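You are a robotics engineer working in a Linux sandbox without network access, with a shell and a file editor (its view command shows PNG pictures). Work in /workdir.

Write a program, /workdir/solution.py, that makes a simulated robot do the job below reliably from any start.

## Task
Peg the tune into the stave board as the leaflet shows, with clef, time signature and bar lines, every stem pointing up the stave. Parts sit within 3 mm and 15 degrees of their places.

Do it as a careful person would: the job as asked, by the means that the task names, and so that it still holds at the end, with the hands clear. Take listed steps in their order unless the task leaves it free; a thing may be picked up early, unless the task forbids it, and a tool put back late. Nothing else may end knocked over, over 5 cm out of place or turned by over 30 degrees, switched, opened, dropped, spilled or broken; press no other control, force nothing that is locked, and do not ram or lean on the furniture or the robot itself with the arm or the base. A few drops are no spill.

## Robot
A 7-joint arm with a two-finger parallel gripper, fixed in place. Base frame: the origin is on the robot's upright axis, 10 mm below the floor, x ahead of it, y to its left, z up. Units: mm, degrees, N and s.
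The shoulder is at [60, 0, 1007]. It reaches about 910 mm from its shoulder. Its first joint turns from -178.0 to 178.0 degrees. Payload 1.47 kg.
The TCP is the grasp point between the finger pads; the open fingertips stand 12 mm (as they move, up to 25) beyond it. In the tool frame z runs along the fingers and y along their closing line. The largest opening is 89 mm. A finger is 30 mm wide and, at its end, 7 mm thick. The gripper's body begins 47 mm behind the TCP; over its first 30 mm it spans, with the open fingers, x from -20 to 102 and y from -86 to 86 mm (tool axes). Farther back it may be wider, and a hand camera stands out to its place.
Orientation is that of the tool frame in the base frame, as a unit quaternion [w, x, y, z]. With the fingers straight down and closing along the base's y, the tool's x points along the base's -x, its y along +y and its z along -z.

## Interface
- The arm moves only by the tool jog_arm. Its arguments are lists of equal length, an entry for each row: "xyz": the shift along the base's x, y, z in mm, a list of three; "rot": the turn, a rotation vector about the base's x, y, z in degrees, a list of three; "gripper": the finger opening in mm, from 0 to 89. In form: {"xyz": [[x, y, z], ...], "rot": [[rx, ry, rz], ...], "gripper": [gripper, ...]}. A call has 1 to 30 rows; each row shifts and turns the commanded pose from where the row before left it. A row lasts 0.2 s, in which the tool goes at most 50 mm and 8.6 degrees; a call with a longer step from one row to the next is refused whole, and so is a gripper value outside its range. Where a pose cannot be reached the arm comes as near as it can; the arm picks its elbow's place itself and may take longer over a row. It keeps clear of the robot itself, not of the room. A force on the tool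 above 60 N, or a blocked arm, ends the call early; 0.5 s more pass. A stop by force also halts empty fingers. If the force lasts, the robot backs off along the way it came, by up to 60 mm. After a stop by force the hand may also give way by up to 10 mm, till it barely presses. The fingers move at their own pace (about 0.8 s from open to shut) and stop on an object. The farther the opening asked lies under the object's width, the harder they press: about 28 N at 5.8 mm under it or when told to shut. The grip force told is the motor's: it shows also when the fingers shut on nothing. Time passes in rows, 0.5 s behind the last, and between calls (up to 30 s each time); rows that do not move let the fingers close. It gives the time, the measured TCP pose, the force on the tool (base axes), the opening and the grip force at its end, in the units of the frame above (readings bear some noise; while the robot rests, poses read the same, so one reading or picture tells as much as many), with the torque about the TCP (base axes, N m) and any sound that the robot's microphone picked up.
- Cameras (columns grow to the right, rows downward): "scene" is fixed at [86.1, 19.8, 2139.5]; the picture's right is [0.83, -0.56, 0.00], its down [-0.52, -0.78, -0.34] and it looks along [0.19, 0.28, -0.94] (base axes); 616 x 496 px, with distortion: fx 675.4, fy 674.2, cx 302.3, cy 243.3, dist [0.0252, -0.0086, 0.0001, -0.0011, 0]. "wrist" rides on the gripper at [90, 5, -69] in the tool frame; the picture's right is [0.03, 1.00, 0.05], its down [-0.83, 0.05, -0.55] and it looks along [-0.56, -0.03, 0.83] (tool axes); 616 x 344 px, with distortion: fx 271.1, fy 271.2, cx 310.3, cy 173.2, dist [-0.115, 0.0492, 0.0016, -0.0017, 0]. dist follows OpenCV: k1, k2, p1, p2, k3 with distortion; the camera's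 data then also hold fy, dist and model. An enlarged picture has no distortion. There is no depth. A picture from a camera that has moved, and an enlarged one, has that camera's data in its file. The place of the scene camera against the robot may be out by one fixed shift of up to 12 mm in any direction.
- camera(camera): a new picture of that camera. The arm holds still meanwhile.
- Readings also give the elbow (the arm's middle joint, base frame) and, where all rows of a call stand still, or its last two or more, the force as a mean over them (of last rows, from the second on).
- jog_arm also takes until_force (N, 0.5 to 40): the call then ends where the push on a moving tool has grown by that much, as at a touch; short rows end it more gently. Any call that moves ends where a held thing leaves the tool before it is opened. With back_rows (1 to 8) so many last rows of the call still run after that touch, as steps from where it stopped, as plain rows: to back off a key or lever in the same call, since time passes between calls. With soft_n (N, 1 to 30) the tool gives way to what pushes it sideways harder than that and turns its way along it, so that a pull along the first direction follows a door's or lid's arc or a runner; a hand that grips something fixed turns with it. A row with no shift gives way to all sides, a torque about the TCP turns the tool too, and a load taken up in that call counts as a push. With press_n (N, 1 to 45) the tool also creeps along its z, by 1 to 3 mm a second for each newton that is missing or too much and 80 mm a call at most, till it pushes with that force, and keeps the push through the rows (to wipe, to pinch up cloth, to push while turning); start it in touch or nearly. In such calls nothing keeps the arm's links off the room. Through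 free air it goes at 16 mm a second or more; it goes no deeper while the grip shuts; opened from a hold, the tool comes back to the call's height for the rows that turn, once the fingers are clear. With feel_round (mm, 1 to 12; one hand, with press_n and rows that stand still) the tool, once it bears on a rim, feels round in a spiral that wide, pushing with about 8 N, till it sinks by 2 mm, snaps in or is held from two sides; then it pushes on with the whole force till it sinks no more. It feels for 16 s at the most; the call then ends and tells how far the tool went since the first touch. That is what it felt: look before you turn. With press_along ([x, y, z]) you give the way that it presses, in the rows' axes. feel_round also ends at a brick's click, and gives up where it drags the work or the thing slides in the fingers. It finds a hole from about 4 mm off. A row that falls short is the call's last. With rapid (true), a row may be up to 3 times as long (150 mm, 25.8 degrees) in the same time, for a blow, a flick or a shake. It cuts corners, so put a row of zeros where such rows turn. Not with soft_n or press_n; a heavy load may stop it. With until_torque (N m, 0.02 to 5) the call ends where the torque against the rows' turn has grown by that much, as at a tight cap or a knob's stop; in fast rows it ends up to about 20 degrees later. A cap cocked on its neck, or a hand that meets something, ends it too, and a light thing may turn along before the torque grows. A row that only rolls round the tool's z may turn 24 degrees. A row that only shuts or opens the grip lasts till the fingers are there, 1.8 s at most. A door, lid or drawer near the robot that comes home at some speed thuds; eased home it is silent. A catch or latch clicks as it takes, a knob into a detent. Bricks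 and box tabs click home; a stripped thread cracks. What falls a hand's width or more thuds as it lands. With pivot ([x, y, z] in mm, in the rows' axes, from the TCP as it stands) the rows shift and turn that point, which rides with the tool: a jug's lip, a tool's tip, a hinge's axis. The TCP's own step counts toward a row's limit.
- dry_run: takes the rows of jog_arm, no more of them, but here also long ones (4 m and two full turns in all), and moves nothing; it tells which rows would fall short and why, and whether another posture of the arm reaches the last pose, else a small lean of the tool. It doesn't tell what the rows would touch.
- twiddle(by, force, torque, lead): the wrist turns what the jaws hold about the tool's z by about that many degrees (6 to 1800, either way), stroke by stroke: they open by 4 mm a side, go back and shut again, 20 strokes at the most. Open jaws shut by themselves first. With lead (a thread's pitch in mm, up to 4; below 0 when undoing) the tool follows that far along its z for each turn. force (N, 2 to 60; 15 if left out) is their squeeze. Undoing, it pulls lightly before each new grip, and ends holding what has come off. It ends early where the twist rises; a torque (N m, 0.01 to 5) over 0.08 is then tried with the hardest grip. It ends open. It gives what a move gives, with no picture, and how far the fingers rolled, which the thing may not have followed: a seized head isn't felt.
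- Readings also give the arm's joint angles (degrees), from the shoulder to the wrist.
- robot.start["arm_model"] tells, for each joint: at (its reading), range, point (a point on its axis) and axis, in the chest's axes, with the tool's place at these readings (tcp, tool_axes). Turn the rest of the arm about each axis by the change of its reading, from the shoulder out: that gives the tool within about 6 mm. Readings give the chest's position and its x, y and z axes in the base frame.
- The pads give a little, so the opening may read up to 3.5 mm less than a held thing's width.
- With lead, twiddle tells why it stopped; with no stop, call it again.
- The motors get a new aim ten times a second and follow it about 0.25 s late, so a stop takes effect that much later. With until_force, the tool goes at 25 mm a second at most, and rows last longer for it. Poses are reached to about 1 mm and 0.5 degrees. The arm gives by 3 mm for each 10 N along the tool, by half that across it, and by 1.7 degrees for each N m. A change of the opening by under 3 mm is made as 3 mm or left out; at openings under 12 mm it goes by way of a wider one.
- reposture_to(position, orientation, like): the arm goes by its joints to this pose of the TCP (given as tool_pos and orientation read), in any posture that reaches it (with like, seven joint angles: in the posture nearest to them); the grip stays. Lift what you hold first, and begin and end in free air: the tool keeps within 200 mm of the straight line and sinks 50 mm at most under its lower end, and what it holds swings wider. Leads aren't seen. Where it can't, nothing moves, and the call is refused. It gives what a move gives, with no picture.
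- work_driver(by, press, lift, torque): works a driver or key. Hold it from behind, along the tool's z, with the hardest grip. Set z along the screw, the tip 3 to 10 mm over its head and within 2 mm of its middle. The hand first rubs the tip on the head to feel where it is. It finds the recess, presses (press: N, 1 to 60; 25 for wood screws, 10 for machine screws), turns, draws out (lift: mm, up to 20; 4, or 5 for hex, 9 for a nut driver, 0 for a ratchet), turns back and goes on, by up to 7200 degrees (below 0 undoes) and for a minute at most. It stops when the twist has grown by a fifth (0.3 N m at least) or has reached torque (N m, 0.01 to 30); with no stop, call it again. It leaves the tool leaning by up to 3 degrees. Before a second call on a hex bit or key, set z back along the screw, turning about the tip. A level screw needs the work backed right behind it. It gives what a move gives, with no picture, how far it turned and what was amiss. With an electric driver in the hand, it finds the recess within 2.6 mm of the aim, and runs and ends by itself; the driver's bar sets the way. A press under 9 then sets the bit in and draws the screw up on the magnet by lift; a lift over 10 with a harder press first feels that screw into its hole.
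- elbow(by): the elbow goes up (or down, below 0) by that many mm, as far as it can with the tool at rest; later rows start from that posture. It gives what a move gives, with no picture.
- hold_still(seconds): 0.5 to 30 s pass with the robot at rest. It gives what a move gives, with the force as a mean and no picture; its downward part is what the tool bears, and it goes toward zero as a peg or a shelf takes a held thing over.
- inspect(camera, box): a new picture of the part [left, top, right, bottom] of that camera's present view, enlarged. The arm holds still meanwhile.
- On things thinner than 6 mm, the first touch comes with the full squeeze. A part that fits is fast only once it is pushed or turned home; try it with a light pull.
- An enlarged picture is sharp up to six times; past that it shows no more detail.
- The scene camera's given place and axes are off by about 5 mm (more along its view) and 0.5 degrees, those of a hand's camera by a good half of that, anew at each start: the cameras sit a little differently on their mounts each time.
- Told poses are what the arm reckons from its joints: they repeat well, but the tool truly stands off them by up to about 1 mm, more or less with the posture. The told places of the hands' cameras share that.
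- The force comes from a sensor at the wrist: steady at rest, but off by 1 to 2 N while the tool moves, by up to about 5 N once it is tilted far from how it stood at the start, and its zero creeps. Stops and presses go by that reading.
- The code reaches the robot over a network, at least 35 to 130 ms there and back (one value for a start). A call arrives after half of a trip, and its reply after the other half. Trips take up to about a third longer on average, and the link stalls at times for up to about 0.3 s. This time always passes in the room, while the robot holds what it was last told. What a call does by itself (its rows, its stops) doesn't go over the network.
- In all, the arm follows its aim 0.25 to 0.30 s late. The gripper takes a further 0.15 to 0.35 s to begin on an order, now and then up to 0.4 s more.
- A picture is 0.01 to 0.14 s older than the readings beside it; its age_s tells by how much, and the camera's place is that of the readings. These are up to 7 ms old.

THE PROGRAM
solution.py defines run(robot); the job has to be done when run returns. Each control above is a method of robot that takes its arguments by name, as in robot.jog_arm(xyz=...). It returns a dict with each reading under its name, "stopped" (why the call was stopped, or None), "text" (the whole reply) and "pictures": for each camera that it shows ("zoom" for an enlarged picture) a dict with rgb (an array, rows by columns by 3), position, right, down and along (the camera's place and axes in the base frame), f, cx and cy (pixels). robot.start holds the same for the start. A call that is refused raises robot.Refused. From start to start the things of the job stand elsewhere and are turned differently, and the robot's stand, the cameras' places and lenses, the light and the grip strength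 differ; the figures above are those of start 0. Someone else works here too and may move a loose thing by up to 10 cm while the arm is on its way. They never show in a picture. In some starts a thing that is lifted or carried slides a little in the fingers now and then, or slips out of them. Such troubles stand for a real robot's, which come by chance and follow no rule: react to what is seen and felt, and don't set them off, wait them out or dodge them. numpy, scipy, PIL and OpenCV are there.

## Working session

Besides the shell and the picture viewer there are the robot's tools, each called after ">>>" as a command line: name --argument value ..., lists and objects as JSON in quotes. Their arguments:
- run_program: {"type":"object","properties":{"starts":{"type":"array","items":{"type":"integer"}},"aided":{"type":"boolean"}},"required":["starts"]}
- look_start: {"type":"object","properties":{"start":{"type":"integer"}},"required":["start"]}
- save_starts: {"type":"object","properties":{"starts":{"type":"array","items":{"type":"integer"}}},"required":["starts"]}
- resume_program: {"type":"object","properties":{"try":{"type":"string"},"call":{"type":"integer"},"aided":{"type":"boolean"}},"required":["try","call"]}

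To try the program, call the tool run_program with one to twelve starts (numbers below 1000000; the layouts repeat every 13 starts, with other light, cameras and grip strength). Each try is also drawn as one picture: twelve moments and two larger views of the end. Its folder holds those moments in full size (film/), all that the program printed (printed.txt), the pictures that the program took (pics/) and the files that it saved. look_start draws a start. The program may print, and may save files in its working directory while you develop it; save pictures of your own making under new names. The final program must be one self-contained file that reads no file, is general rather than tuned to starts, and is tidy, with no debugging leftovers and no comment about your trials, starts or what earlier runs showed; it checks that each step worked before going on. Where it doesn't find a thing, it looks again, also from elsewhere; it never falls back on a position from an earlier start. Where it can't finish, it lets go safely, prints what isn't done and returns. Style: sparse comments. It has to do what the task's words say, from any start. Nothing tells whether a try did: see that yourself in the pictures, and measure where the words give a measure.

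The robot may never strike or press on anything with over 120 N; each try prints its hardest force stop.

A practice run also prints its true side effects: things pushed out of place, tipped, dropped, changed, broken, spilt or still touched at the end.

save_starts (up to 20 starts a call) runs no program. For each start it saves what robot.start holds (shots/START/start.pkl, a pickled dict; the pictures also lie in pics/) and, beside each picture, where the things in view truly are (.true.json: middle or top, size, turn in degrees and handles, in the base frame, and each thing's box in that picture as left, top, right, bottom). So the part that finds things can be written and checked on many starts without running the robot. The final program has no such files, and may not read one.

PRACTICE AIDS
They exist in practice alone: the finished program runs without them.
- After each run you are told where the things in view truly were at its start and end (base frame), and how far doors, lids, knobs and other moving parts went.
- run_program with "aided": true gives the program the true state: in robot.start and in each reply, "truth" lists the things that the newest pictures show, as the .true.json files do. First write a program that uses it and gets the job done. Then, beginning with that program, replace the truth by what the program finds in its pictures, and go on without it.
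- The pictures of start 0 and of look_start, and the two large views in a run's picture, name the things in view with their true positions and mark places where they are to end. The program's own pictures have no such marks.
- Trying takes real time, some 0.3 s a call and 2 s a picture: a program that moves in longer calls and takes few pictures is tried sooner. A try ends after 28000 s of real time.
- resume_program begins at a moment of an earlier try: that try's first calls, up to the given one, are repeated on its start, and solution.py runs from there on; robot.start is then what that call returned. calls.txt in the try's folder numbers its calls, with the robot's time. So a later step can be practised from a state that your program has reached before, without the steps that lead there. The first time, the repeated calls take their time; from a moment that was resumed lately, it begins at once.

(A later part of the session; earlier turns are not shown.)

```bash
cd /workdir && wc -l src/*.py exp/*.py && cat src/a_geom.py src/b_shapes.py
```

```text
  196 src/a_geom.py
  154 src/b_shapes.py
  206 src/c_fit.py
   55 src/c_leaflet.py
  132 src/c_tray.py
  202 src/d_arm.py
  128 src/e_bench.py
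  208 src/f_plan.py
   31 exp/e1.py
   25 exp/e2.py
   32 exp/e3.py
   55 exp/e4.py
   23 exp/e5.py
   90 exp/lib0.py
   34 exp/rec.py
 1571 total
"""Pegs the leaflet's tune into the stave board.

Work is done in the board frame: origin in the middle of the board's top, x along the stave, y up the stave.
Poses are 4x4 matrices, lengths are mm and angles degrees.
"""
import itertools

import cv2
import numpy as np
from scipy import ndimage
from scipy.optimize import least_squares, minimize
from scipy.spatial.transform import Rotation

# The kit's shape at nominal size. Its true size, place and height are measured at run time.
COLUMNS = [('clef', -240.5), ('time', -208.5), ('note', -172.5), ('note', -140.5), ('note', -108.5),
           ('note', -76.5), ('bar', -48.5), ('note', -20.5), ('note', 11.5), ('bar', 39.5), ('note', 67.5),
           ('note', 99.5), ('note', 131.5), ('note', 163.5), ('bar', 191.5), ('note', 219.5)]
PITCH_ROWS = np.arange(-55., 16, 10)
PAIR_ROWS = np.array([-25., 35])
DOTS = np.array([(x, y, 0) for kind, x in COLUMNS for y in (PITCH_ROWS if kind == 'note' else PAIR_ROWS)])
RACK_TOP, MAT_TOP, TABLE_TOP = -8.5, -20.5, -29.3
RACK_HOLES = np.array([(62. * k, -190, RACK_TOP) for k in range(-5, 6)])
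HOLDERS = np.array([(x, -20, RACK_TOP) for x in (-365, -325, -288, 310, 365)])
FURNITURE = [('rim', (-400, -240, TABLE_TOP), (400, 100, MAT_TOP - 0.8)),
             ('mat', (-397, -237, TABLE_TOP), (397, 97, MAT_TOP)),
             ('wood', (-350, -205, MAT_TOP), (350, -134.7, RACK_TOP)),
             *[('wood', (x - 12, -70, MAT_TOP), (x + 12, 30, RACK_TOP)) for x in HOLDERS[:, 0]],
             ('board', (-262, -75, MAT_TOP), (262, 75, 0))]

X, Y, Z = np.eye(3)
DOWN = np.diag([1., -1, -1])


class Trouble(Exception):
    """A step did not work."""


# ---------------------------------------------------------------- geometry

def rot(vector):
    return Rotation.from_rotvec(vector, degrees=True).as_matrix()


def rotvec(matrix):
    return Rotation.from_matrix(matrix).as_rotvec(degrees=True)


def norm(v):
    return np.linalg.norm(v, axis=-1)


def unit(v):
    return np.asarray(v) / np.maximum(norm(v), 1e-9)[..., None]


def heading(v):
    return np.degrees(np.arctan2(v[..., 1], v[..., 0]))


def wrap(angle, period=360):
    return (angle + period / 2) % period - period / 2


def direction(azimuth, zenith=90):
    a, z = np.radians([azimuth, zenith])
    return np.array([np.cos(a) * np.sin(z), np.sin(a) * np.sin(z), np.cos(z)])


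def angle_between(a, b):
    return np.degrees(np.arccos(np.clip((unit(a) * unit(b)).sum(-1), -1, 1)))


def frame(turn=np.eye(3), at=(0, 0, 0)):
    pose = np.zeros(np.broadcast_shapes(np.shape(turn)[:-2], np.shape(at)[:-1]) + (4, 4))
    pose[..., :3, :3], pose[..., :3, 3], pose[..., 3, 3] = turn, at, 1
    return pose


def shifted(pose, by):
    return frame(pose[..., :3, :3], pose[..., :3, 3] + by)


def inverse(pose):
    return np.linalg.inv(pose)


def apply(pose, points):
    if pose.ndim == 2:
        return points @ pose[:3, :3].T + pose[:3, 3]
    return points @ pose[:, :3, :3].transpose(0, 2, 1) + pose[:, None, :3, 3]


def spans(boxes):
    """Turns boxes given by two corners into boxes given by a centre and three half edges."""
    low, high = np.split(np.asarray(boxes, float), 2, -2)
    return np.concatenate([(low + high) / 2, (high - low) / 2 * np.eye(3)], -2)


def placed(pose, boxes):
    boxes = boxes @ np.swapaxes(pose[..., None, :3, :3], -1, -2)
    boxes[..., 0, :] += pose[..., None, :3, 3]
    return boxes


def clearance(bodies, shifts, obstacles, enough):
    """The gap, up to `enough`, between the obstacles and each body of boxes at each of its shifts."""
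    gaps = np.full(shifts.shape[:2], enough, np.float32)
    low, high = shifts.min(1, keepdims=True), shifts.max(1, keepdims=True)
    centres, extents = bodies[:, :, 0] + (low + high) / 2, np.abs(bodies[:, :, 1:]).sum(2) + (high - low) / 2
    first, second = np.triu_indices(6, 1)
    for obstacle in obstacles:
        apart = (np.abs(centres - obstacle[0]) - extents - np.abs(obstacle[1:]).sum(0)).max(2)
        for box in np.flatnonzero((apart < enough).any(0)):
            near = np.flatnonzero(apart[:, box] < enough)
            edges = np.concatenate([bodies[near, box, 1:], np.broadcast_to(obstacle[1:], (len(near), 3, 3))], 1)
            axes = unit(np.cross(edges[:, first], edges[:, second]) + 1e-6 * Z).astype(np.float32)
            offsets = (shifts[near] + bodies[near, box, :1] - obstacle[0]).astype(np.float32)
            radii = np.abs(axes @ edges.transpose(0, 2, 1)).sum(2, keepdims=True, dtype=np.float32)
            gaps[near] = np.minimum(gaps[near], (np.abs(axes @ offsets.transpose(0, 2, 1)) - radii).max(1))
    return gaps


def grid(xs, ys, z):
    x, y = np.meshgrid(xs, ys)
    return np.stack([x, y, z + 0. * x], -1)


def blur(image, sigma):
    return cv2.GaussianBlur(np.asarray(image, np.float32), (0, 0), sigma)


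def disc(radius):
    return cv2.getStructuringElement(cv2.MORPH_ELLIPSE, (2 * int(radius) + 1,) * 2)


def sample(image, pixels):
    """Interpolates an image at an array of pixel positions of any shape."""
    flat = np.nan_to_num(pixels.reshape(-1, 2)).clip(-9, 9999).astype(np.float32)
    padded = np.concatenate([flat, np.zeros((-len(flat) % 512 or 512, 2), np.float32)]).reshape(-1, 512, 2)
    values = cv2.remap(image, padded, None, cv2.INTER_LINEAR, borderMode=cv2.BORDER_REPLICATE)
    return values.reshape((-1,) + image.shape[2:])[:len(flat)].reshape(pixels.shape[:-1] + image.shape[2:])


def correlation(a, b):
    a, b = a - a.mean(), b - b.mean()
    return float((a * b).sum() / np.sqrt((a * a).sum() * (b * b).sum() + 1e-9))


class View:
    """A picture with its camera; `world` is the working frame and `mount` the camera's mounting error."""

    def __init__(self, picture, world=np.eye(4), mount=np.eye(4)):
        self.rgb = np.asarray(picture['rgb'], np.float32)
        self.size = np.array(self.rgb.shape[1::-1])
        axes = np.column_stack([picture[key] for key in ('right', 'down', 'along')])
        self.told = frame(rot(rotvec(axes)), picture['position'])
        self.pose = inverse(world) @ self.told @ mount
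        self.focal = np.array([picture['f'], picture.get('fy', picture['f'])])
        self.centre = np.array([picture['cx'], picture['cy']])
        self.dist = picture.get('dist')
        self.clear = np.ones(self.rgb.shape[:2], np.uint8)
        self.log = np.log(self.rgb + 10)
        self.grey = self.log.mean(2)

    @property
    def eye(self):
        return self.pose[:3, 3]

    def project(self, points):
        local = (points - self.eye) @ self.pose[:3, :3]
        xy = local[..., :2] / np.maximum(local[..., 2:], 1)
        if self.dist is not None:
            k1, k2, p1, p2, k3 = self.dist
            x, y = xy[..., 0], xy[..., 1]
            r = np.minimum(x * x + y * y, 3)
            radial = 1 + r * (k1 + r * (k2 + r * k3))
            xy = np.stack([x * radial + 2 * p1 * x * y + p2 * (r + 2 * x * x),
                           y * radial + 2 * p2 * x * y + p1 * (r + 2 * y * y)], -1)
        return xy * self.focal + self.centre

    def rays(self, pixels):
        xy = (np.asarray(pixels, float) - self.centre) / self.focal
        if self.dist is not None:
            xy = cv2.undistortPoints(xy.reshape(-1, 1, 2), np.eye(3), np.array(self.dist)).reshape(xy.shape)
        return np.concatenate([xy, np.ones_like(xy[..., :1])], -1) @ self.pose[:3, :3].T

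    def on_level(self, pixels, z):
        rays = self.rays(pixels)
        return self.eye + rays * ((z - self.eye[2]) / np.minimum(rays[..., 2:], -0.05))

    def shows(self, pixels, margin=2):
        inside = ((pixels >= margin) & (pixels <= self.size - 1 - margin)).all(-1)
        return inside & (sample(self.clear, pixels) > 0)

    def pixels_per_mm(self, point):
        return self.focal[0] / ((point - self.eye) @ self.pose[:3, 2])


# ---------------------------------------------------------------- the parts' shapes

PEG, PEG_RADIUS = 10., 2.8
HEAD_RADII, HEAD_SLANT, HEAD_HEIGHT = np.array([9.5, 7.3]), 20., 15.9
RING_DEPTH, HOLLOW_RADII = 2.4, np.array([7.2, 4.7])
STEM = ((6.1, 0, 0), (9.1, 48, 3))
BLOCKS = {'clef': (32.4, 110, 14), 'time': (22, 80, 14), 'bar': (5, 81.6, 16)}
FOUR = np.array([(3.6, 5.5), (3.6, 31.5), (1, 31.5), (-6, 11), (6, 11)])
GLYPHS = {'time': [FOUR, FOUR - (0, 37)],
          'clef': [np.array([(-5, -44), (-2, -50), (3.5, -44), (3.5, -35), (0, 7), (-2.5, 26), (3, 51), (8.5, 34),
                             (5, 19), (-9, -7), (-12, -20), (-7, -30), (3, -32), (10, -22), (5, -12), (-4, -14),
                             (-4, -24)])]}
BEVEL = 0.2
STEMMED, RINGED = ('quarter', 'half'), ('half', 'whole')
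NOTES = STEMMED + ('whole',)
UNIT_BOX = np.array([(-0.5, -0.5, 0), (0.5, 0.5, 1)])


class Prism:
    """A convex upright prism, with points along its edges and on its faces."""

    def __init__(self, outline, bottom, top, tone):
        self.tone = tone
        corners = np.column_stack([outline, np.zeros(len(outline))])
        sides = np.roll(corners, -1, 0) - corners
        outward = unit(np.cross(sides, Z))
        self.vertices = np.concatenate([corners + bottom * Z, corners + top * Z])
        self.normals = np.concatenate([outward, [-Z, Z]])
        self.offsets = np.concatenate([(outward * corners).sum(1), [-bottom, top]])
        lines = []
        for corner, side, face, previous in zip(corners, sides, outward, np.roll(outward, 1, 0)):
            lines += [(corner + bottom * Z, side, face, -Z), (corner + top * Z, side, face, Z),
                      (corner + bottom * Z, (top - bottom) * Z, face, previous)]
        self.edges = np.array([(start + run * (k + 0.5) / count, unit(run), one, other)
                               for start, run, one, other in lines
                               for count in [max(round(norm(run) / 2.2), 1)] for k in range(count)])

    def blocks(self, points, eye):
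        """Whether the prism lies between the points and the eye."""
        room = self.offsets - 0.15 - points @ self.normals.T
        rate = (eye - points) @ self.normals.T
        crossing = room / np.where(np.abs(rate) < 1e-9, 1e-9, rate)
        return np.where(rate < 0, crossing, 0).max(1) < np.where(rate >= 0, crossing, 1).min(1)


def oval(radii, centre=(0, 0), slant=0, count=24):
    angles = np.arange(count) * 2 * np.pi / count
    return np.column_stack([np.cos(angles), np.sin(angles)]) * radii @ rot(slant * Z)[:2, :2].T + centre


def cuboid(low, high, tone):
    return Prism([(low[0], low[1]), (high[0], low[1]), (high[0], high[1]), (low[0], high[1])], low[2], high[2], tone)


class Shape:
    """A part: z up, y along its stem or its length, the origin in the middle of the face that carries the pegs."""

    def __init__(self, kind, scale):
        self.kind, self.scale = kind, scale
        if kind in NOTES:
            self.size = np.array([*2 * HEAD_RADII, HEAD_HEIGHT]) * scale
            self.pegs = np.zeros((1, 3))
            self.solids = [Prism(oval(HEAD_RADII * scale, slant=HEAD_SLANT), 0, self.size[2],
                                 'black' if kind == 'quarter' else 'white')]
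            steps = np.array([(1, 0.4, 1), (0.78, 0.78, 1), (0.4, 1, 1)]) * self.size
            self.body = placed(frame(rot(HEAD_SLANT * Z)), spans(steps[:, None] * UNIT_BOX))
            if kind in STEMMED:
                self.solids.append(cuboid(*np.array(STEM) * scale, 'black'))
        else:
            self.size = np.array(BLOCKS[kind]) * scale
            self.pegs = np.outer(PAIR_ROWS - PAIR_ROWS.mean(), Y) * scale
            self.solids = [cuboid(*self.size * UNIT_BOX, 'black' if kind == 'bar' else 'white')]
            self.body = spans([self.size * UNIT_BOX])
        self.peg_length = PEG * scale
        self.solids += [Prism(oval(PEG_RADIUS * scale, peg[:2], count=12), -self.peg_length, 0, 'wood')
                        for peg in self.pegs]
        self.limbs = spans([(solid.vertices.min(0), solid.vertices.max(0)) for solid in self.solids[1:]])
        self.boxes = np.concatenate([self.body, self.limbs])
        self.middle = self.size[2] / 2 * Z
        self.vertices = np.concatenate([solid.vertices for solid in self.solids])
        edges = [solid.edges for solid in self.solids] + [self.ring_edges()]
        self.points, self.tangents, *self.faces = np.concatenate(edges).transpose(1, 0, 2)
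        self.owner = np.repeat(np.arange(len(edges)), [len(group) for group in edges])
        self.painted, self.owner = self.owner == len(self.solids), self.owner % len(self.solids)
        self.sharp = (self.faces[0] * self.faces[1]).sum(1) < 0.5
        self.points = self.points - BEVEL * sum(self.faces) * self.sharp[:, None]

    def head_oval(self, radii, depth):
        """Points round the head, `depth` under its top."""
        return np.insert(oval(radii, slant=HEAD_SLANT), 2, HEAD_HEIGHT - depth, 1) * self.scale

    def ring_edges(self):
        """The borders of the black ring that caps a white note."""
        edges = []
        for points, on_top in ((self.head_oval(HOLLOW_RADII, 0), 1), (self.head_oval(HEAD_RADII, RING_DEPTH), 0)):
            tangents = unit(np.roll(points, -1, 0) - np.roll(points, 1, 0))
            faces = np.where(on_top, Z, np.cross(tangents, Z))
            edges.append(np.stack([points, tangents, faces, faces], 1))
        return np.concatenate(edges)[:None if self.kind in RINGED else 0]

    def outline(self, eyes):
        """Which edge points stand out, and which lie on a mere crease, for eyes in the part's frame."""
        one, other = [eyes @ face.T > (self.points * face).sum(1) for face in self.faces]
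        return one ^ other | one & self.painted, one & other & self.sharp

    def resting_turns(self, unusual=False):
        """The ways in which the part may lie."""
        def turns(step, pitches, rolls, full=360):
            angles = [(yaw, pitch, roll) for pitch in pitches for roll in rolls
                      for yaw in np.arange(0, full, step / max(np.cos(np.radians(pitch)), 0.4))]
            return Rotation.from_euler('ZXY', angles, degrees=True).as_matrix()

        if self.kind == 'whole':
            return np.concatenate([turns(15, [0], [0, 180], 180), turns(10, [0], [60, 90, 110]),
                                   turns(10, [0], [60, 90, 110]) @ rot(70 * Z)])
        if self.kind in BLOCKS:
            rolls = range(0, 360, 20) if unusual else (0, -25, 25, -90, 90, 180)
            return turns(4, (-16, -8, 0, 8, 16), rolls, 180)
        if unusual:
            return turns(5, range(-45, 80, 8), (-150, -120, -60, -30, 0, 30, 60, 120, 150, 180))
        return np.concatenate([turns(5, range(-35, 90, 6), (-93, 93)), turns(5, (-18, -11, -4, 3), (0, -12, 12)),
                               turns(5, (-10, 0, 10), [180])])


class Furniture:
    """The table and the kit's fixed boards at their true size."""

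    def __init__(self, scale):
        table = ((-2000, -2000, -500), (2000, 2000, TABLE_TOP))
        self.corners = np.array([table] + [box for _, *box in FURNITURE]) * scale
        self.boxes = spans(self.corners)
        self.holes = np.concatenate([DOTS, RACK_HOLES, *(HOLDERS + y * Y for y in PAIR_ROWS - PAIR_ROWS.mean())]) * scale

    def distance(self, points):
        """Signed distance from points to the furniture, with its holes taken as filled."""
        out = np.maximum(self.corners[:, 0] - points[:, None], points[:, None] - self.corners[:, 1])
        return out.max(2).min(1)

    def hides(self, points, eye):
        crossings = (self.corners - points[:, None, None]) / (eye - points + 1e-9)[:, None, None]
        enters, leaves = crossings.min(2).max(2), crossings.max(2).min(2)
        return ((enters < leaves) & (enters > 0)).any(1)

    def pegged(self, shape, pose):
        """Which edge points of a part belong to a peg that stands in a hole."""
        tips = apply(pose, shape.pegs - shape.peg_length * Z)
        offsets = tips[:, None] - self.holes
        inside = ((norm(offsets[..., :2]) < 3) & (offsets[..., 2] < 0)).any(1) & (pose[2, 2] > 0.8)
        return np.concatenate([np.zeros(len(shape.solids) - len(tips), bool), inside])[shape.owner]

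    def gap(self, shape, pose):
        return self.distance(apply(pose, shape.points[~self.pegged(shape, pose)])).min()
```

```bash
cd /workdir && cat src/c_fit.py src/c_tray.py
```

```text
# ---------------------------------------------------------------- fitting parts to pictures

class Edges:
    """The colour gradients of a view, and the scale of their noise."""

    def __init__(self, view):
        self.view = view
        smooth = blur(view.log, 0.9)
        self.dx, self.dy = (cv2.Scharr(smooth, -1, *order, scale=1 / 32) for order in ((1, 0), (0, 1)))
        size = np.sqrt((self.dx ** 2 + self.dy ** 2).mean(2))
        floor = cv2.resize(ndimage.percentile_filter(size[::4, ::4], 35, 15), tuple(view.size))
        self.noise = np.clip(3.5 * floor, 0.006, 0.03) ** 2
        self.sorted = {}

    def across(self, pixels, normals):
        """Squared gradient along the normals, and how surely there is an edge of that direction."""
        dx, dy = sample(self.dx, pixels), sample(self.dy, pixels)
        power = ((dx * normals[..., :1] + dy * normals[..., 1:]) ** 2).mean(-1)
        whole = (dx ** 2 + dy ** 2).mean(-1) + 1e-12
        return power, power / (power + sample(self.noise, pixels)) * (power / whole) ** 4

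    def by_direction(self, near, cell, half, bins):
        """Coarse maps of the edges of each direction, on a plane through `near` that faces the camera."""
        view = self.view
        if tuple(near) not in self.sorted:
            ahead = unit(near - view.eye)
            right = unit(np.cross(view.pose[:3, 1], ahead))
            axes = np.array([right, np.cross(ahead, right)])
            fine = (np.arange(-3 * half, 3 * half + 3) - 1) * cell / 3
            pixels = view.project(near + grid(fine, fine, 0)[..., :2] @ axes)
            known = view.shows(pixels)
            maps = []
            for angle in np.arange(bins) * 180 / bins:
                along = unit(view.project(near + direction(angle)[:2] @ axes) - view.project(near))
                belief = np.full(known.shape, 0.2, np.float32)
                belief[known] = self.across(pixels[known], (along[::-1] * (1, -1)).astype(np.float32))[1]
                maps.append(blur(cv2.dilate(blur(belief, 0.8), disc(2)), 1.8)[1::3, 1::3] * 255)
            self.sorted[tuple(near)] = ahead, axes, np.array(maps, np.uint8)
        return self.sorted[tuple(near)]


def visible_edges(shape, pose, view, furniture):
    """Indices and weights of the edge points that the view shows."""
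    eye = apply(inverse(pose), view.eye)
    outline, crease = shape.outline(eye)
    index = np.flatnonzero(outline | crease)
    points = apply(pose, shape.points[index])
    seen = view.shows(view.project(points))
    for number, solid in enumerate(shape.solids):
        seen &= ~solid.blocks(shape.points[index], eye) | (shape.owner[index] == number)
    sunk = furniture.distance(points) < 0
    seen &= ~np.where(sunk, furniture.pegged(shape, pose)[index], furniture.hides(points, view.eye))
    return index[seen], np.where(outline[index[seen]], 1, 0.3)


def edge_misses(shape, pose, edges, index, reach):
    """For edge points: the signed distance in mm to the picture's edge, the belief in it, and its direction."""
    view = edges.view
    points = apply(pose, shape.points[index])
    outward = unit(np.cross(shape.tangents[index] @ pose[:3, :3].T, points - view.eye))
    pixels = view.project(points)
    along = unit(view.project(points + 0.1 * shape.tangents[index] @ pose[:3, :3].T) - pixels)
    normals = along[:, ::-1] * (1, -1)
    gain = ((view.project(points + outward) - pixels) * normals).sum(1)
    step = 0.7 / np.abs(gain).mean()
    count = int(2.2 * reach / step) + 2
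    offsets = np.arange(-count, count + 1) * step
    power, belief = edges.across(pixels[:, None] + np.outer(gain, offsets)[..., None] * normals[:, None],
                                 normals[:, None])
    before, here, after = np.sqrt([power[:, :-2], power[:, 1:-1], power[:, 2:]])
    place = offsets[1:-1] + step * 0.5 * (before - after) / np.minimum(before + after - 2 * here, -1e-9)
    belief = belief[:, 1:-1] * ((here >= before) & (here > after))
    best = (belief * here ** 0.3 * np.exp(-0.5 * (offsets[1:-1] / reach) ** 2)).argmax(1)
    rows = np.arange(len(index))
    return np.clip(place[rows, best], -9, 9), belief[rows, best], outward


def refine_pose(shape, pose, pictures, furniture, reaches=(2.5, 2, 1.5, 1, 1, 0.7, 0.5, 0.4), prior=None):
    """Pulls the part's edges onto the pictures'. A prior is a pose with a 6x6 stiffness (shift, turn)."""
    for reach in reaches:
        middle = apply(pose, shape.middle)
        normal, pull = np.diag([0.1] * 3 + [10.] * 3), np.zeros(6)
        for edges in pictures:
            index, weight = visible_edges(shape, pose, edges.view, furniture)
            if len(index) < 5:
                continue
            miss, belief, outward = edge_misses(shape, pose, edges, index, reach)
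            weight = weight * belief / (1 + (miss / reach) ** 2) ** 2
            effect = np.hstack([outward, np.cross(apply(pose, shape.points[index]) - middle, outward)])
            normal += effect.T * weight @ effect
            pull += effect.T @ (weight * miss)
        points = apply(pose, shape.points[~furniture.pegged(shape, pose)])
        depths = -furniture.distance(points) - 0.6
        points, depths = points[depths > 0], depths[depths > 0]
        outward = unit(np.stack([furniture.distance(points + 0.1 * axis) - furniture.distance(points)
                                 for axis in (X, Y, Z)], 1))
        effect = np.hstack([outward, np.cross(points - middle, outward)])
        normal += effect.T @ effect
        pull += effect.T @ np.minimum(depths, 2)
        if prior is not None:
            expected, stiffness = prior
            normal += stiffness
            pull += stiffness @ np.concatenate([apply(expected, shape.middle) - middle,
                                                np.radians(rotvec(expected[:3, :3] @ pose[:3, :3].T))])
        step = np.linalg.solve(normal, pull)
        turn = rot(np.degrees(step[3:]))
        pose = frame(turn, middle + step[:3] - turn @ middle) @ pose
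    return pose


def agreement(shape, pose, pictures, furniture):
    """The share of the part's outline that the pictures confirm, and the outline's length per picture."""
    hits = total = 1e-9
    for edges in pictures:
        index, weight = visible_edges(shape, pose, edges.view, furniture)
        if len(index) >= 5:
            miss, belief, _ = edge_misses(shape, pose, edges, index, 0.4)
            hits += (weight * belief * np.exp(-0.5 * (miss / 0.45) ** 2)).sum()
            total += weight.sum()
    return hits / (total + 3), total / len(pictures)


def rough_poses(shape, pictures, near, spread, furniture, unusual, count=8):
    """Searches all resting turns and all places round `near` for the best overlaps of outline and edges."""
    cell, bins, half, taken = 1.25, 12, 96, 56
    turns = shape.resting_turns(unusual)
    across = np.arange(-spread, spread + 0.1, 1.6 if spread < 15 else 2.5)
    places = np.concatenate([grid(across, across, z).reshape(-1, 3) for z in np.arange(-14, 15, 2.8)])
    places = near + places[norm(places[:, :2]) <= spread + 1]
    points = (shape.points - shape.middle).astype(np.float32)
    shuffle = np.random.default_rng(0).random(len(points))
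    scores = np.zeros((len(turns), len(places)), np.uint16)
    for edges in pictures:
        view = edges.view
        ahead, axes, maps = edges.by_direction(near, cell, half, bins)
        spots = np.round((places - near) @ axes.T / cell).astype(int)
        low, extent = spots.min(0), np.ptp(spots, axis=0) + 1
        windows = np.lib.stride_tricks.sliding_window_view(maps, extent[::-1], (1, 2))
        for first in range(0, len(turns), 200):
            batch = turns[first:first + 200]
            outline = shape.outline((view.eye - near) @ batch + shape.middle)[0]
            order = np.argsort(shuffle - outline, 1)
            order = np.take_along_axis(order, np.arange(taken) % outline.sum(1)[:, None], 1)
            offsets = points[order] @ batch.transpose(0, 2, 1)
            flat = offsets @ axes.T / (1 + offsets @ ahead / norm(near - view.eye))[..., None]
            corner = np.clip(np.round(flat / cell).astype(int) + half + low, 0, 2 * half + 1 - extent)
            slope = heading(shape.tangents[order] @ batch.transpose(0, 2, 1) @ axes.T)
            sums = windows[np.round(slope * bins / 180).astype(int) % bins, corner[..., 1], corner[..., 0]]
            sums = sums.sum(1, dtype=np.uint16) // len(pictures)
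            scores[first:first + 200] += sums[:, spots[:, 1] - low[1], spots[:, 0] - low[0]]
    poses = frame(turns, places[scores.argmax(1)] - turns @ shape.middle)[np.argsort(~scores.max(1))[:600]]
    depths = -furniture.distance(apply(poses, shape.solids[0].vertices).reshape(-1, 3)).reshape(len(poses), -1)
    poses = poses[np.argsort(depths.max(1) > 5, kind='stable')]
    marks = apply(poses, shape.vertices[::7])
    chosen = []
    while len(poses) and len(chosen) < count:
        chosen.append(poses[0])
        other = norm(marks - marks[0]).max(1) > 9
        poses, marks = poses[other], marks[other]
    return chosen


def fit_part(shape, pictures, near, spread, furniture, unusual=False):
    """The best pose of the part near a place: (evidence, agreement, pose)."""
    def rated(pose):
        share, length = agreement(shape, pose, pictures, furniture)
        gap = furniture.gap(shape, pose)
        share -= 0.08 * max(-gap - 1.3, 0) + 0.03 * max(gap - 2, 0)
        return (share - 0.45) * length, share, pose

    tries = [rated(refine_pose(shape, pose, pictures, furniture, (2, 1.5, 1, 0.7)))
             for pose in rough_poses(shape, pictures, near, spread, furniture, unusual)]
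    tries.sort(key=lambda t: -t[0])
    return max((rated(refine_pose(shape, t[2], pictures, furniture)) for t in tries[:3]), key=lambda t: t[0])


def ring_contrast(shape, pose, pictures):
    """How much lighter a note's head is than the place of a white note's ring."""
    middle = (HEAD_RADII + HOLLOW_RADII) / 2
    white = np.concatenate([shape.head_oval(0.6 * HOLLOW_RADII, 0), shape.head_oval(HEAD_RADII, 2.5 * RING_DEPTH)])
    black = np.concatenate([shape.head_oval(middle, 0), shape.head_oval(HEAD_RADII, RING_DEPTH / 2)])
    faces = np.where(white[:, 2:] > black[:, 2:] - 0.1, Z, unit(black * (1, 1, 0)))
    steps = [[0]]
    for view in (edges.view for edges in pictures):
        pixels = view.project(apply(pose, np.array([white, black])))
        seen = view.shows(pixels).all(0) & (faces @ unit(apply(inverse(pose), view.eye)) > 0.35)
        steps.append(np.subtract(*sample(view.grey, pixels))[seen])
    return np.median(np.concatenate(steps))


def glyph_match(shape, pose, pictures):
    """How well the print on a block's top fits: as posed, and turned by half a turn."""
    half = (np.array(BLOCKS[shape.kind][:2]) / 2 - 1).astype(int)
    template = np.ones(2 * half[::-1] + 1, np.float32)
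    cv2.polylines(template, [np.round(stroke + half).astype(np.int32) for stroke in GLYPHS[shape.kind]], False, 0, 5)
    top = grid(*(np.arange(-n, n + 1) * shape.scale for n in half), shape.size[2])
    matches = [(0, 0)]
    for view in (edges.view for edges in pictures):
        pixels = view.project(apply(pose, top))
        seen = view.shows(pixels)
        if seen.mean() > 0.6 and unit(apply(inverse(pose), view.eye) - shape.size * Z)[2] > 0.25:
            matches.append([correlation(sample(view.grey, pixels)[seen], blur(np.rot90(template, k), 1)[seen])
                            for k in (0, 2)])
    return max(matches, key=max)


# ---------------------------------------------------------------- finding the board

def tray_sketch(step):
    """Points of the tray seen from above, with the brightness and the redness that they should have."""
    points = grid(np.arange(-420, 421, step), np.arange(-255, 116, step), TABLE_TOP)
    tones = np.full(points.shape[:2] + (2,), (0.5, 0.6), np.float32)
    for name, low, high in FURNITURE[1:]:
        inside = ((points[..., :2] > low[:2]) & (points[..., :2] < high[:2])).all(-1)
        tones[inside] = {'mat': (0, 0), 'wood': (0.65, 0.9), 'board': (1, 0.2)}[name]
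        points[inside, 2] = high[2]
    return points, tones


def match_tray(view, drops):
    """Best board pose in the base frame for a tray of nominal size at one of these depths under the camera."""
    step = 10.
    points, tones = tray_sketch(step)
    redness = view.log[..., 0] - view.log[..., 2]
    feature = np.dstack([view.grey, 1.5 * redness])
    feature -= feature.mean((0, 1))
    feature = blur(feature, 0.4 * step * view.focal[0] / np.mean(drops))
    best = (-1,)
    for drop in drops:
        middle = view.on_level(view.centre, view.eye[2] - drop)
        span = np.arange(-900, 901, step)
        pixels = view.project(middle + grid(span, span, RACK_TOP))
        plan = sample(feature, pixels) * view.shows(pixels)[..., None]
        pivot = (len(span) - 1) / 2
        for yaw in range(0, 360, 3):
            turned = cv2.warpAffine(plan, cv2.getRotationMatrix2D((pivot, pivot), yaw, 1), plan.shape[:2])
            scores = cv2.matchTemplate(turned, tones, cv2.TM_CCOEFF)
            scores *= np.abs(cv2.matchTemplate(turned, tones, cv2.TM_CCOEFF_NORMED))
            _, score, _, (column, row) = cv2.minMaxLoc(scores)
            if score > best[0]:
                offset = (np.array([span[column], span[row], 0]) - points[0, 0]) * (1, 1, 0)
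                best = (score, *(middle + rot(yaw * Z) @ offset), yaw)

    def misfit(p):
        pixels = view.project(apply(frame(rot(p[3] * Z), p[:3]), points))
        seen = view.shows(pixels)
        if seen.mean() < 0.4:
            return 0
        found, wanted = sample(feature, pixels)[seen], tones[seen]
        return -correlation(found - found.mean(0), wanted - wanted.mean(0))

    simplex = np.array(best[1:]) + np.vstack([np.zeros(4), np.diag([8, 8, 20, 2])])
    result = minimize(misfit, simplex[0], method='Nelder-Mead',
                      options={'initial_simplex': simplex, 'xatol': 0.2, 'fatol': 1e-4})
    return frame(rot(result.x[3] * Z), result.x[:3]), -result.fun


def find_dots(view, scale, reach):
    """Indices and pixels of the board's holes in a view whose pose is right to within `reach`."""
    step = 0.4
    xs, ys = np.arange(-280, 280, step), np.arange(-90, 70, step)
    pixels = view.project(grid(xs, ys, 0) * scale)
    radius = np.hypot(*np.mgrid[-12:13, -12:13]) * step
    kernel = np.clip((radius - 3) / 0.6 + 0.5, 0, 1).astype(np.float32)
    plan = cv2.copyMakeBorder(sample(view.grey, pixels), 12, 12, 12, 12, cv2.BORDER_REPLICATE)
    strength = cv2.matchTemplate(plan, kernel, cv2.TM_CCOEFF)
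    likeness = cv2.matchTemplate(plan, kernel, cv2.TM_CCOEFF_NORMED)
    usable = cv2.erode(view.shows(pixels).astype(np.uint8), disc(13), borderValue=0) > 0
    rows, columns = np.nonzero((strength == cv2.dilate(strength, disc(8))) & (likeness > 0.62)
                               & (strength > 35) & usable)
    if len(rows) < 8:
        return np.zeros(0, int), np.zeros((0, 2))

    def peak(before, after):
        return 0.5 * (before - after) / np.minimum(before + after - 2 * strength[rows, columns], -1e-6)

    found = np.column_stack([xs[columns] + step * peak(strength[rows, columns - 1], strength[rows, columns + 1]),
                             ys[rows] + step * peak(strength[rows - 1, columns], strength[rows + 1, columns]),
                             0. * rows])
    offsets = found[:, None] - DOTS
    near = offsets[norm(offsets) < reach]
    if not len(near):
        return np.zeros(0, int), np.zeros((0, 2))
    shift = near[np.exp(-norm(near[:, None] - near) ** 2 / 12).sum(1).argmax()]
    which, dots = np.nonzero(norm(offsets - shift) < 3.5)
    return dots, view.project(found[which] * scale)


def adjust_board(views, sightings, world, scale, mount, free_mount):
    """Fits the board's pose, the kit's size and the camera's mounting error to the holes seen."""
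    def unpack(p):
        return (world @ frame(rot(p[3] * Z), p[:3]), scale * (1 + p[4] / 100),
                mount @ frame(rot(p[8:11]), p[5:8]))

    def residuals(p):
        new_world, new_scale, new_mount = unpack(p)
        slack = p[11:].reshape(-1, 3)
        out = []
        for view, (dots, pixels), play in zip(views, sightings, slack):
            view.pose = shifted(inverse(new_world) @ view.told @ new_mount, play)
            out.append((view.project(DOTS[dots] * new_scale) - pixels).ravel() / 0.3)
        spread = np.repeat([3, 0.4], 3) * (1 if free_mount else 0.01)
        return np.concatenate(out + [slack.ravel() / 0.25, p[5:11] / spread, p[4:5] / 3])

    result = least_squares(residuals, np.zeros(11 + 3 * len(views)), loss='soft_l1', f_scale=2)
    world, scale, mount = unpack(result.x)
    for view in views:
        view.pose = inverse(world) @ view.told @ mount
    return world, scale, mount, 0.3 * np.median(np.abs(result.fun))


def find_blobs(views):
    """Places where something lies that is no straight edge of the furniture, the plainest first."""
    step = 2.
    points = grid(np.arange(-640, 640, step), np.arange(-340, 150, step), MAT_TOP + 8)
    maps = np.full((len(views) + 1,) + points.shape[:2], -1, np.float32)
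    for view, scores in zip(views, maps):
        pixels = view.project(points)
        seen = view.shows(pixels)
        if not seen.any():
            continue
        window = ndimage.find_objects(seen.astype(int))[0]
        plan = np.where(seen[..., None], sample(blur(view.log, 1.2), pixels), np.nan)[window]
        oddness = []
        for axis in (0, 1):
            padded = np.pad(plan, [(24 * (axis == k),) * 2 for k in range(3)], constant_values=np.nan)
            around = np.sort(np.lib.stride_tricks.sliding_window_view(padded, 49, axis)[..., ::2])
            median = np.take_along_axis(around, np.isfinite(around).sum(-1, keepdims=True) // 2, -1)[..., 0]
            oddness.append(np.nan_to_num(np.abs(plan - median).mean(2)))
        odd = np.minimum(np.minimum(*oddness), 0.45) / 0.45
        scores[window] = np.where(seen[window], cv2.dilate(blur(odd, 2.5), disc(2)), -1)
    second, best = np.sort(maps, 0)[-2:]
    scores = blur(np.where(second < 0, 0.6 * best, np.sqrt(np.abs(best * second))).clip(0), 1.5)
    peaks = (scores == cv2.dilate(scores, disc(8))) & (scores > 0.08)
    order = np.argsort(-scores[peaks])
    return points[peaks][order], scores[peaks][order]
```

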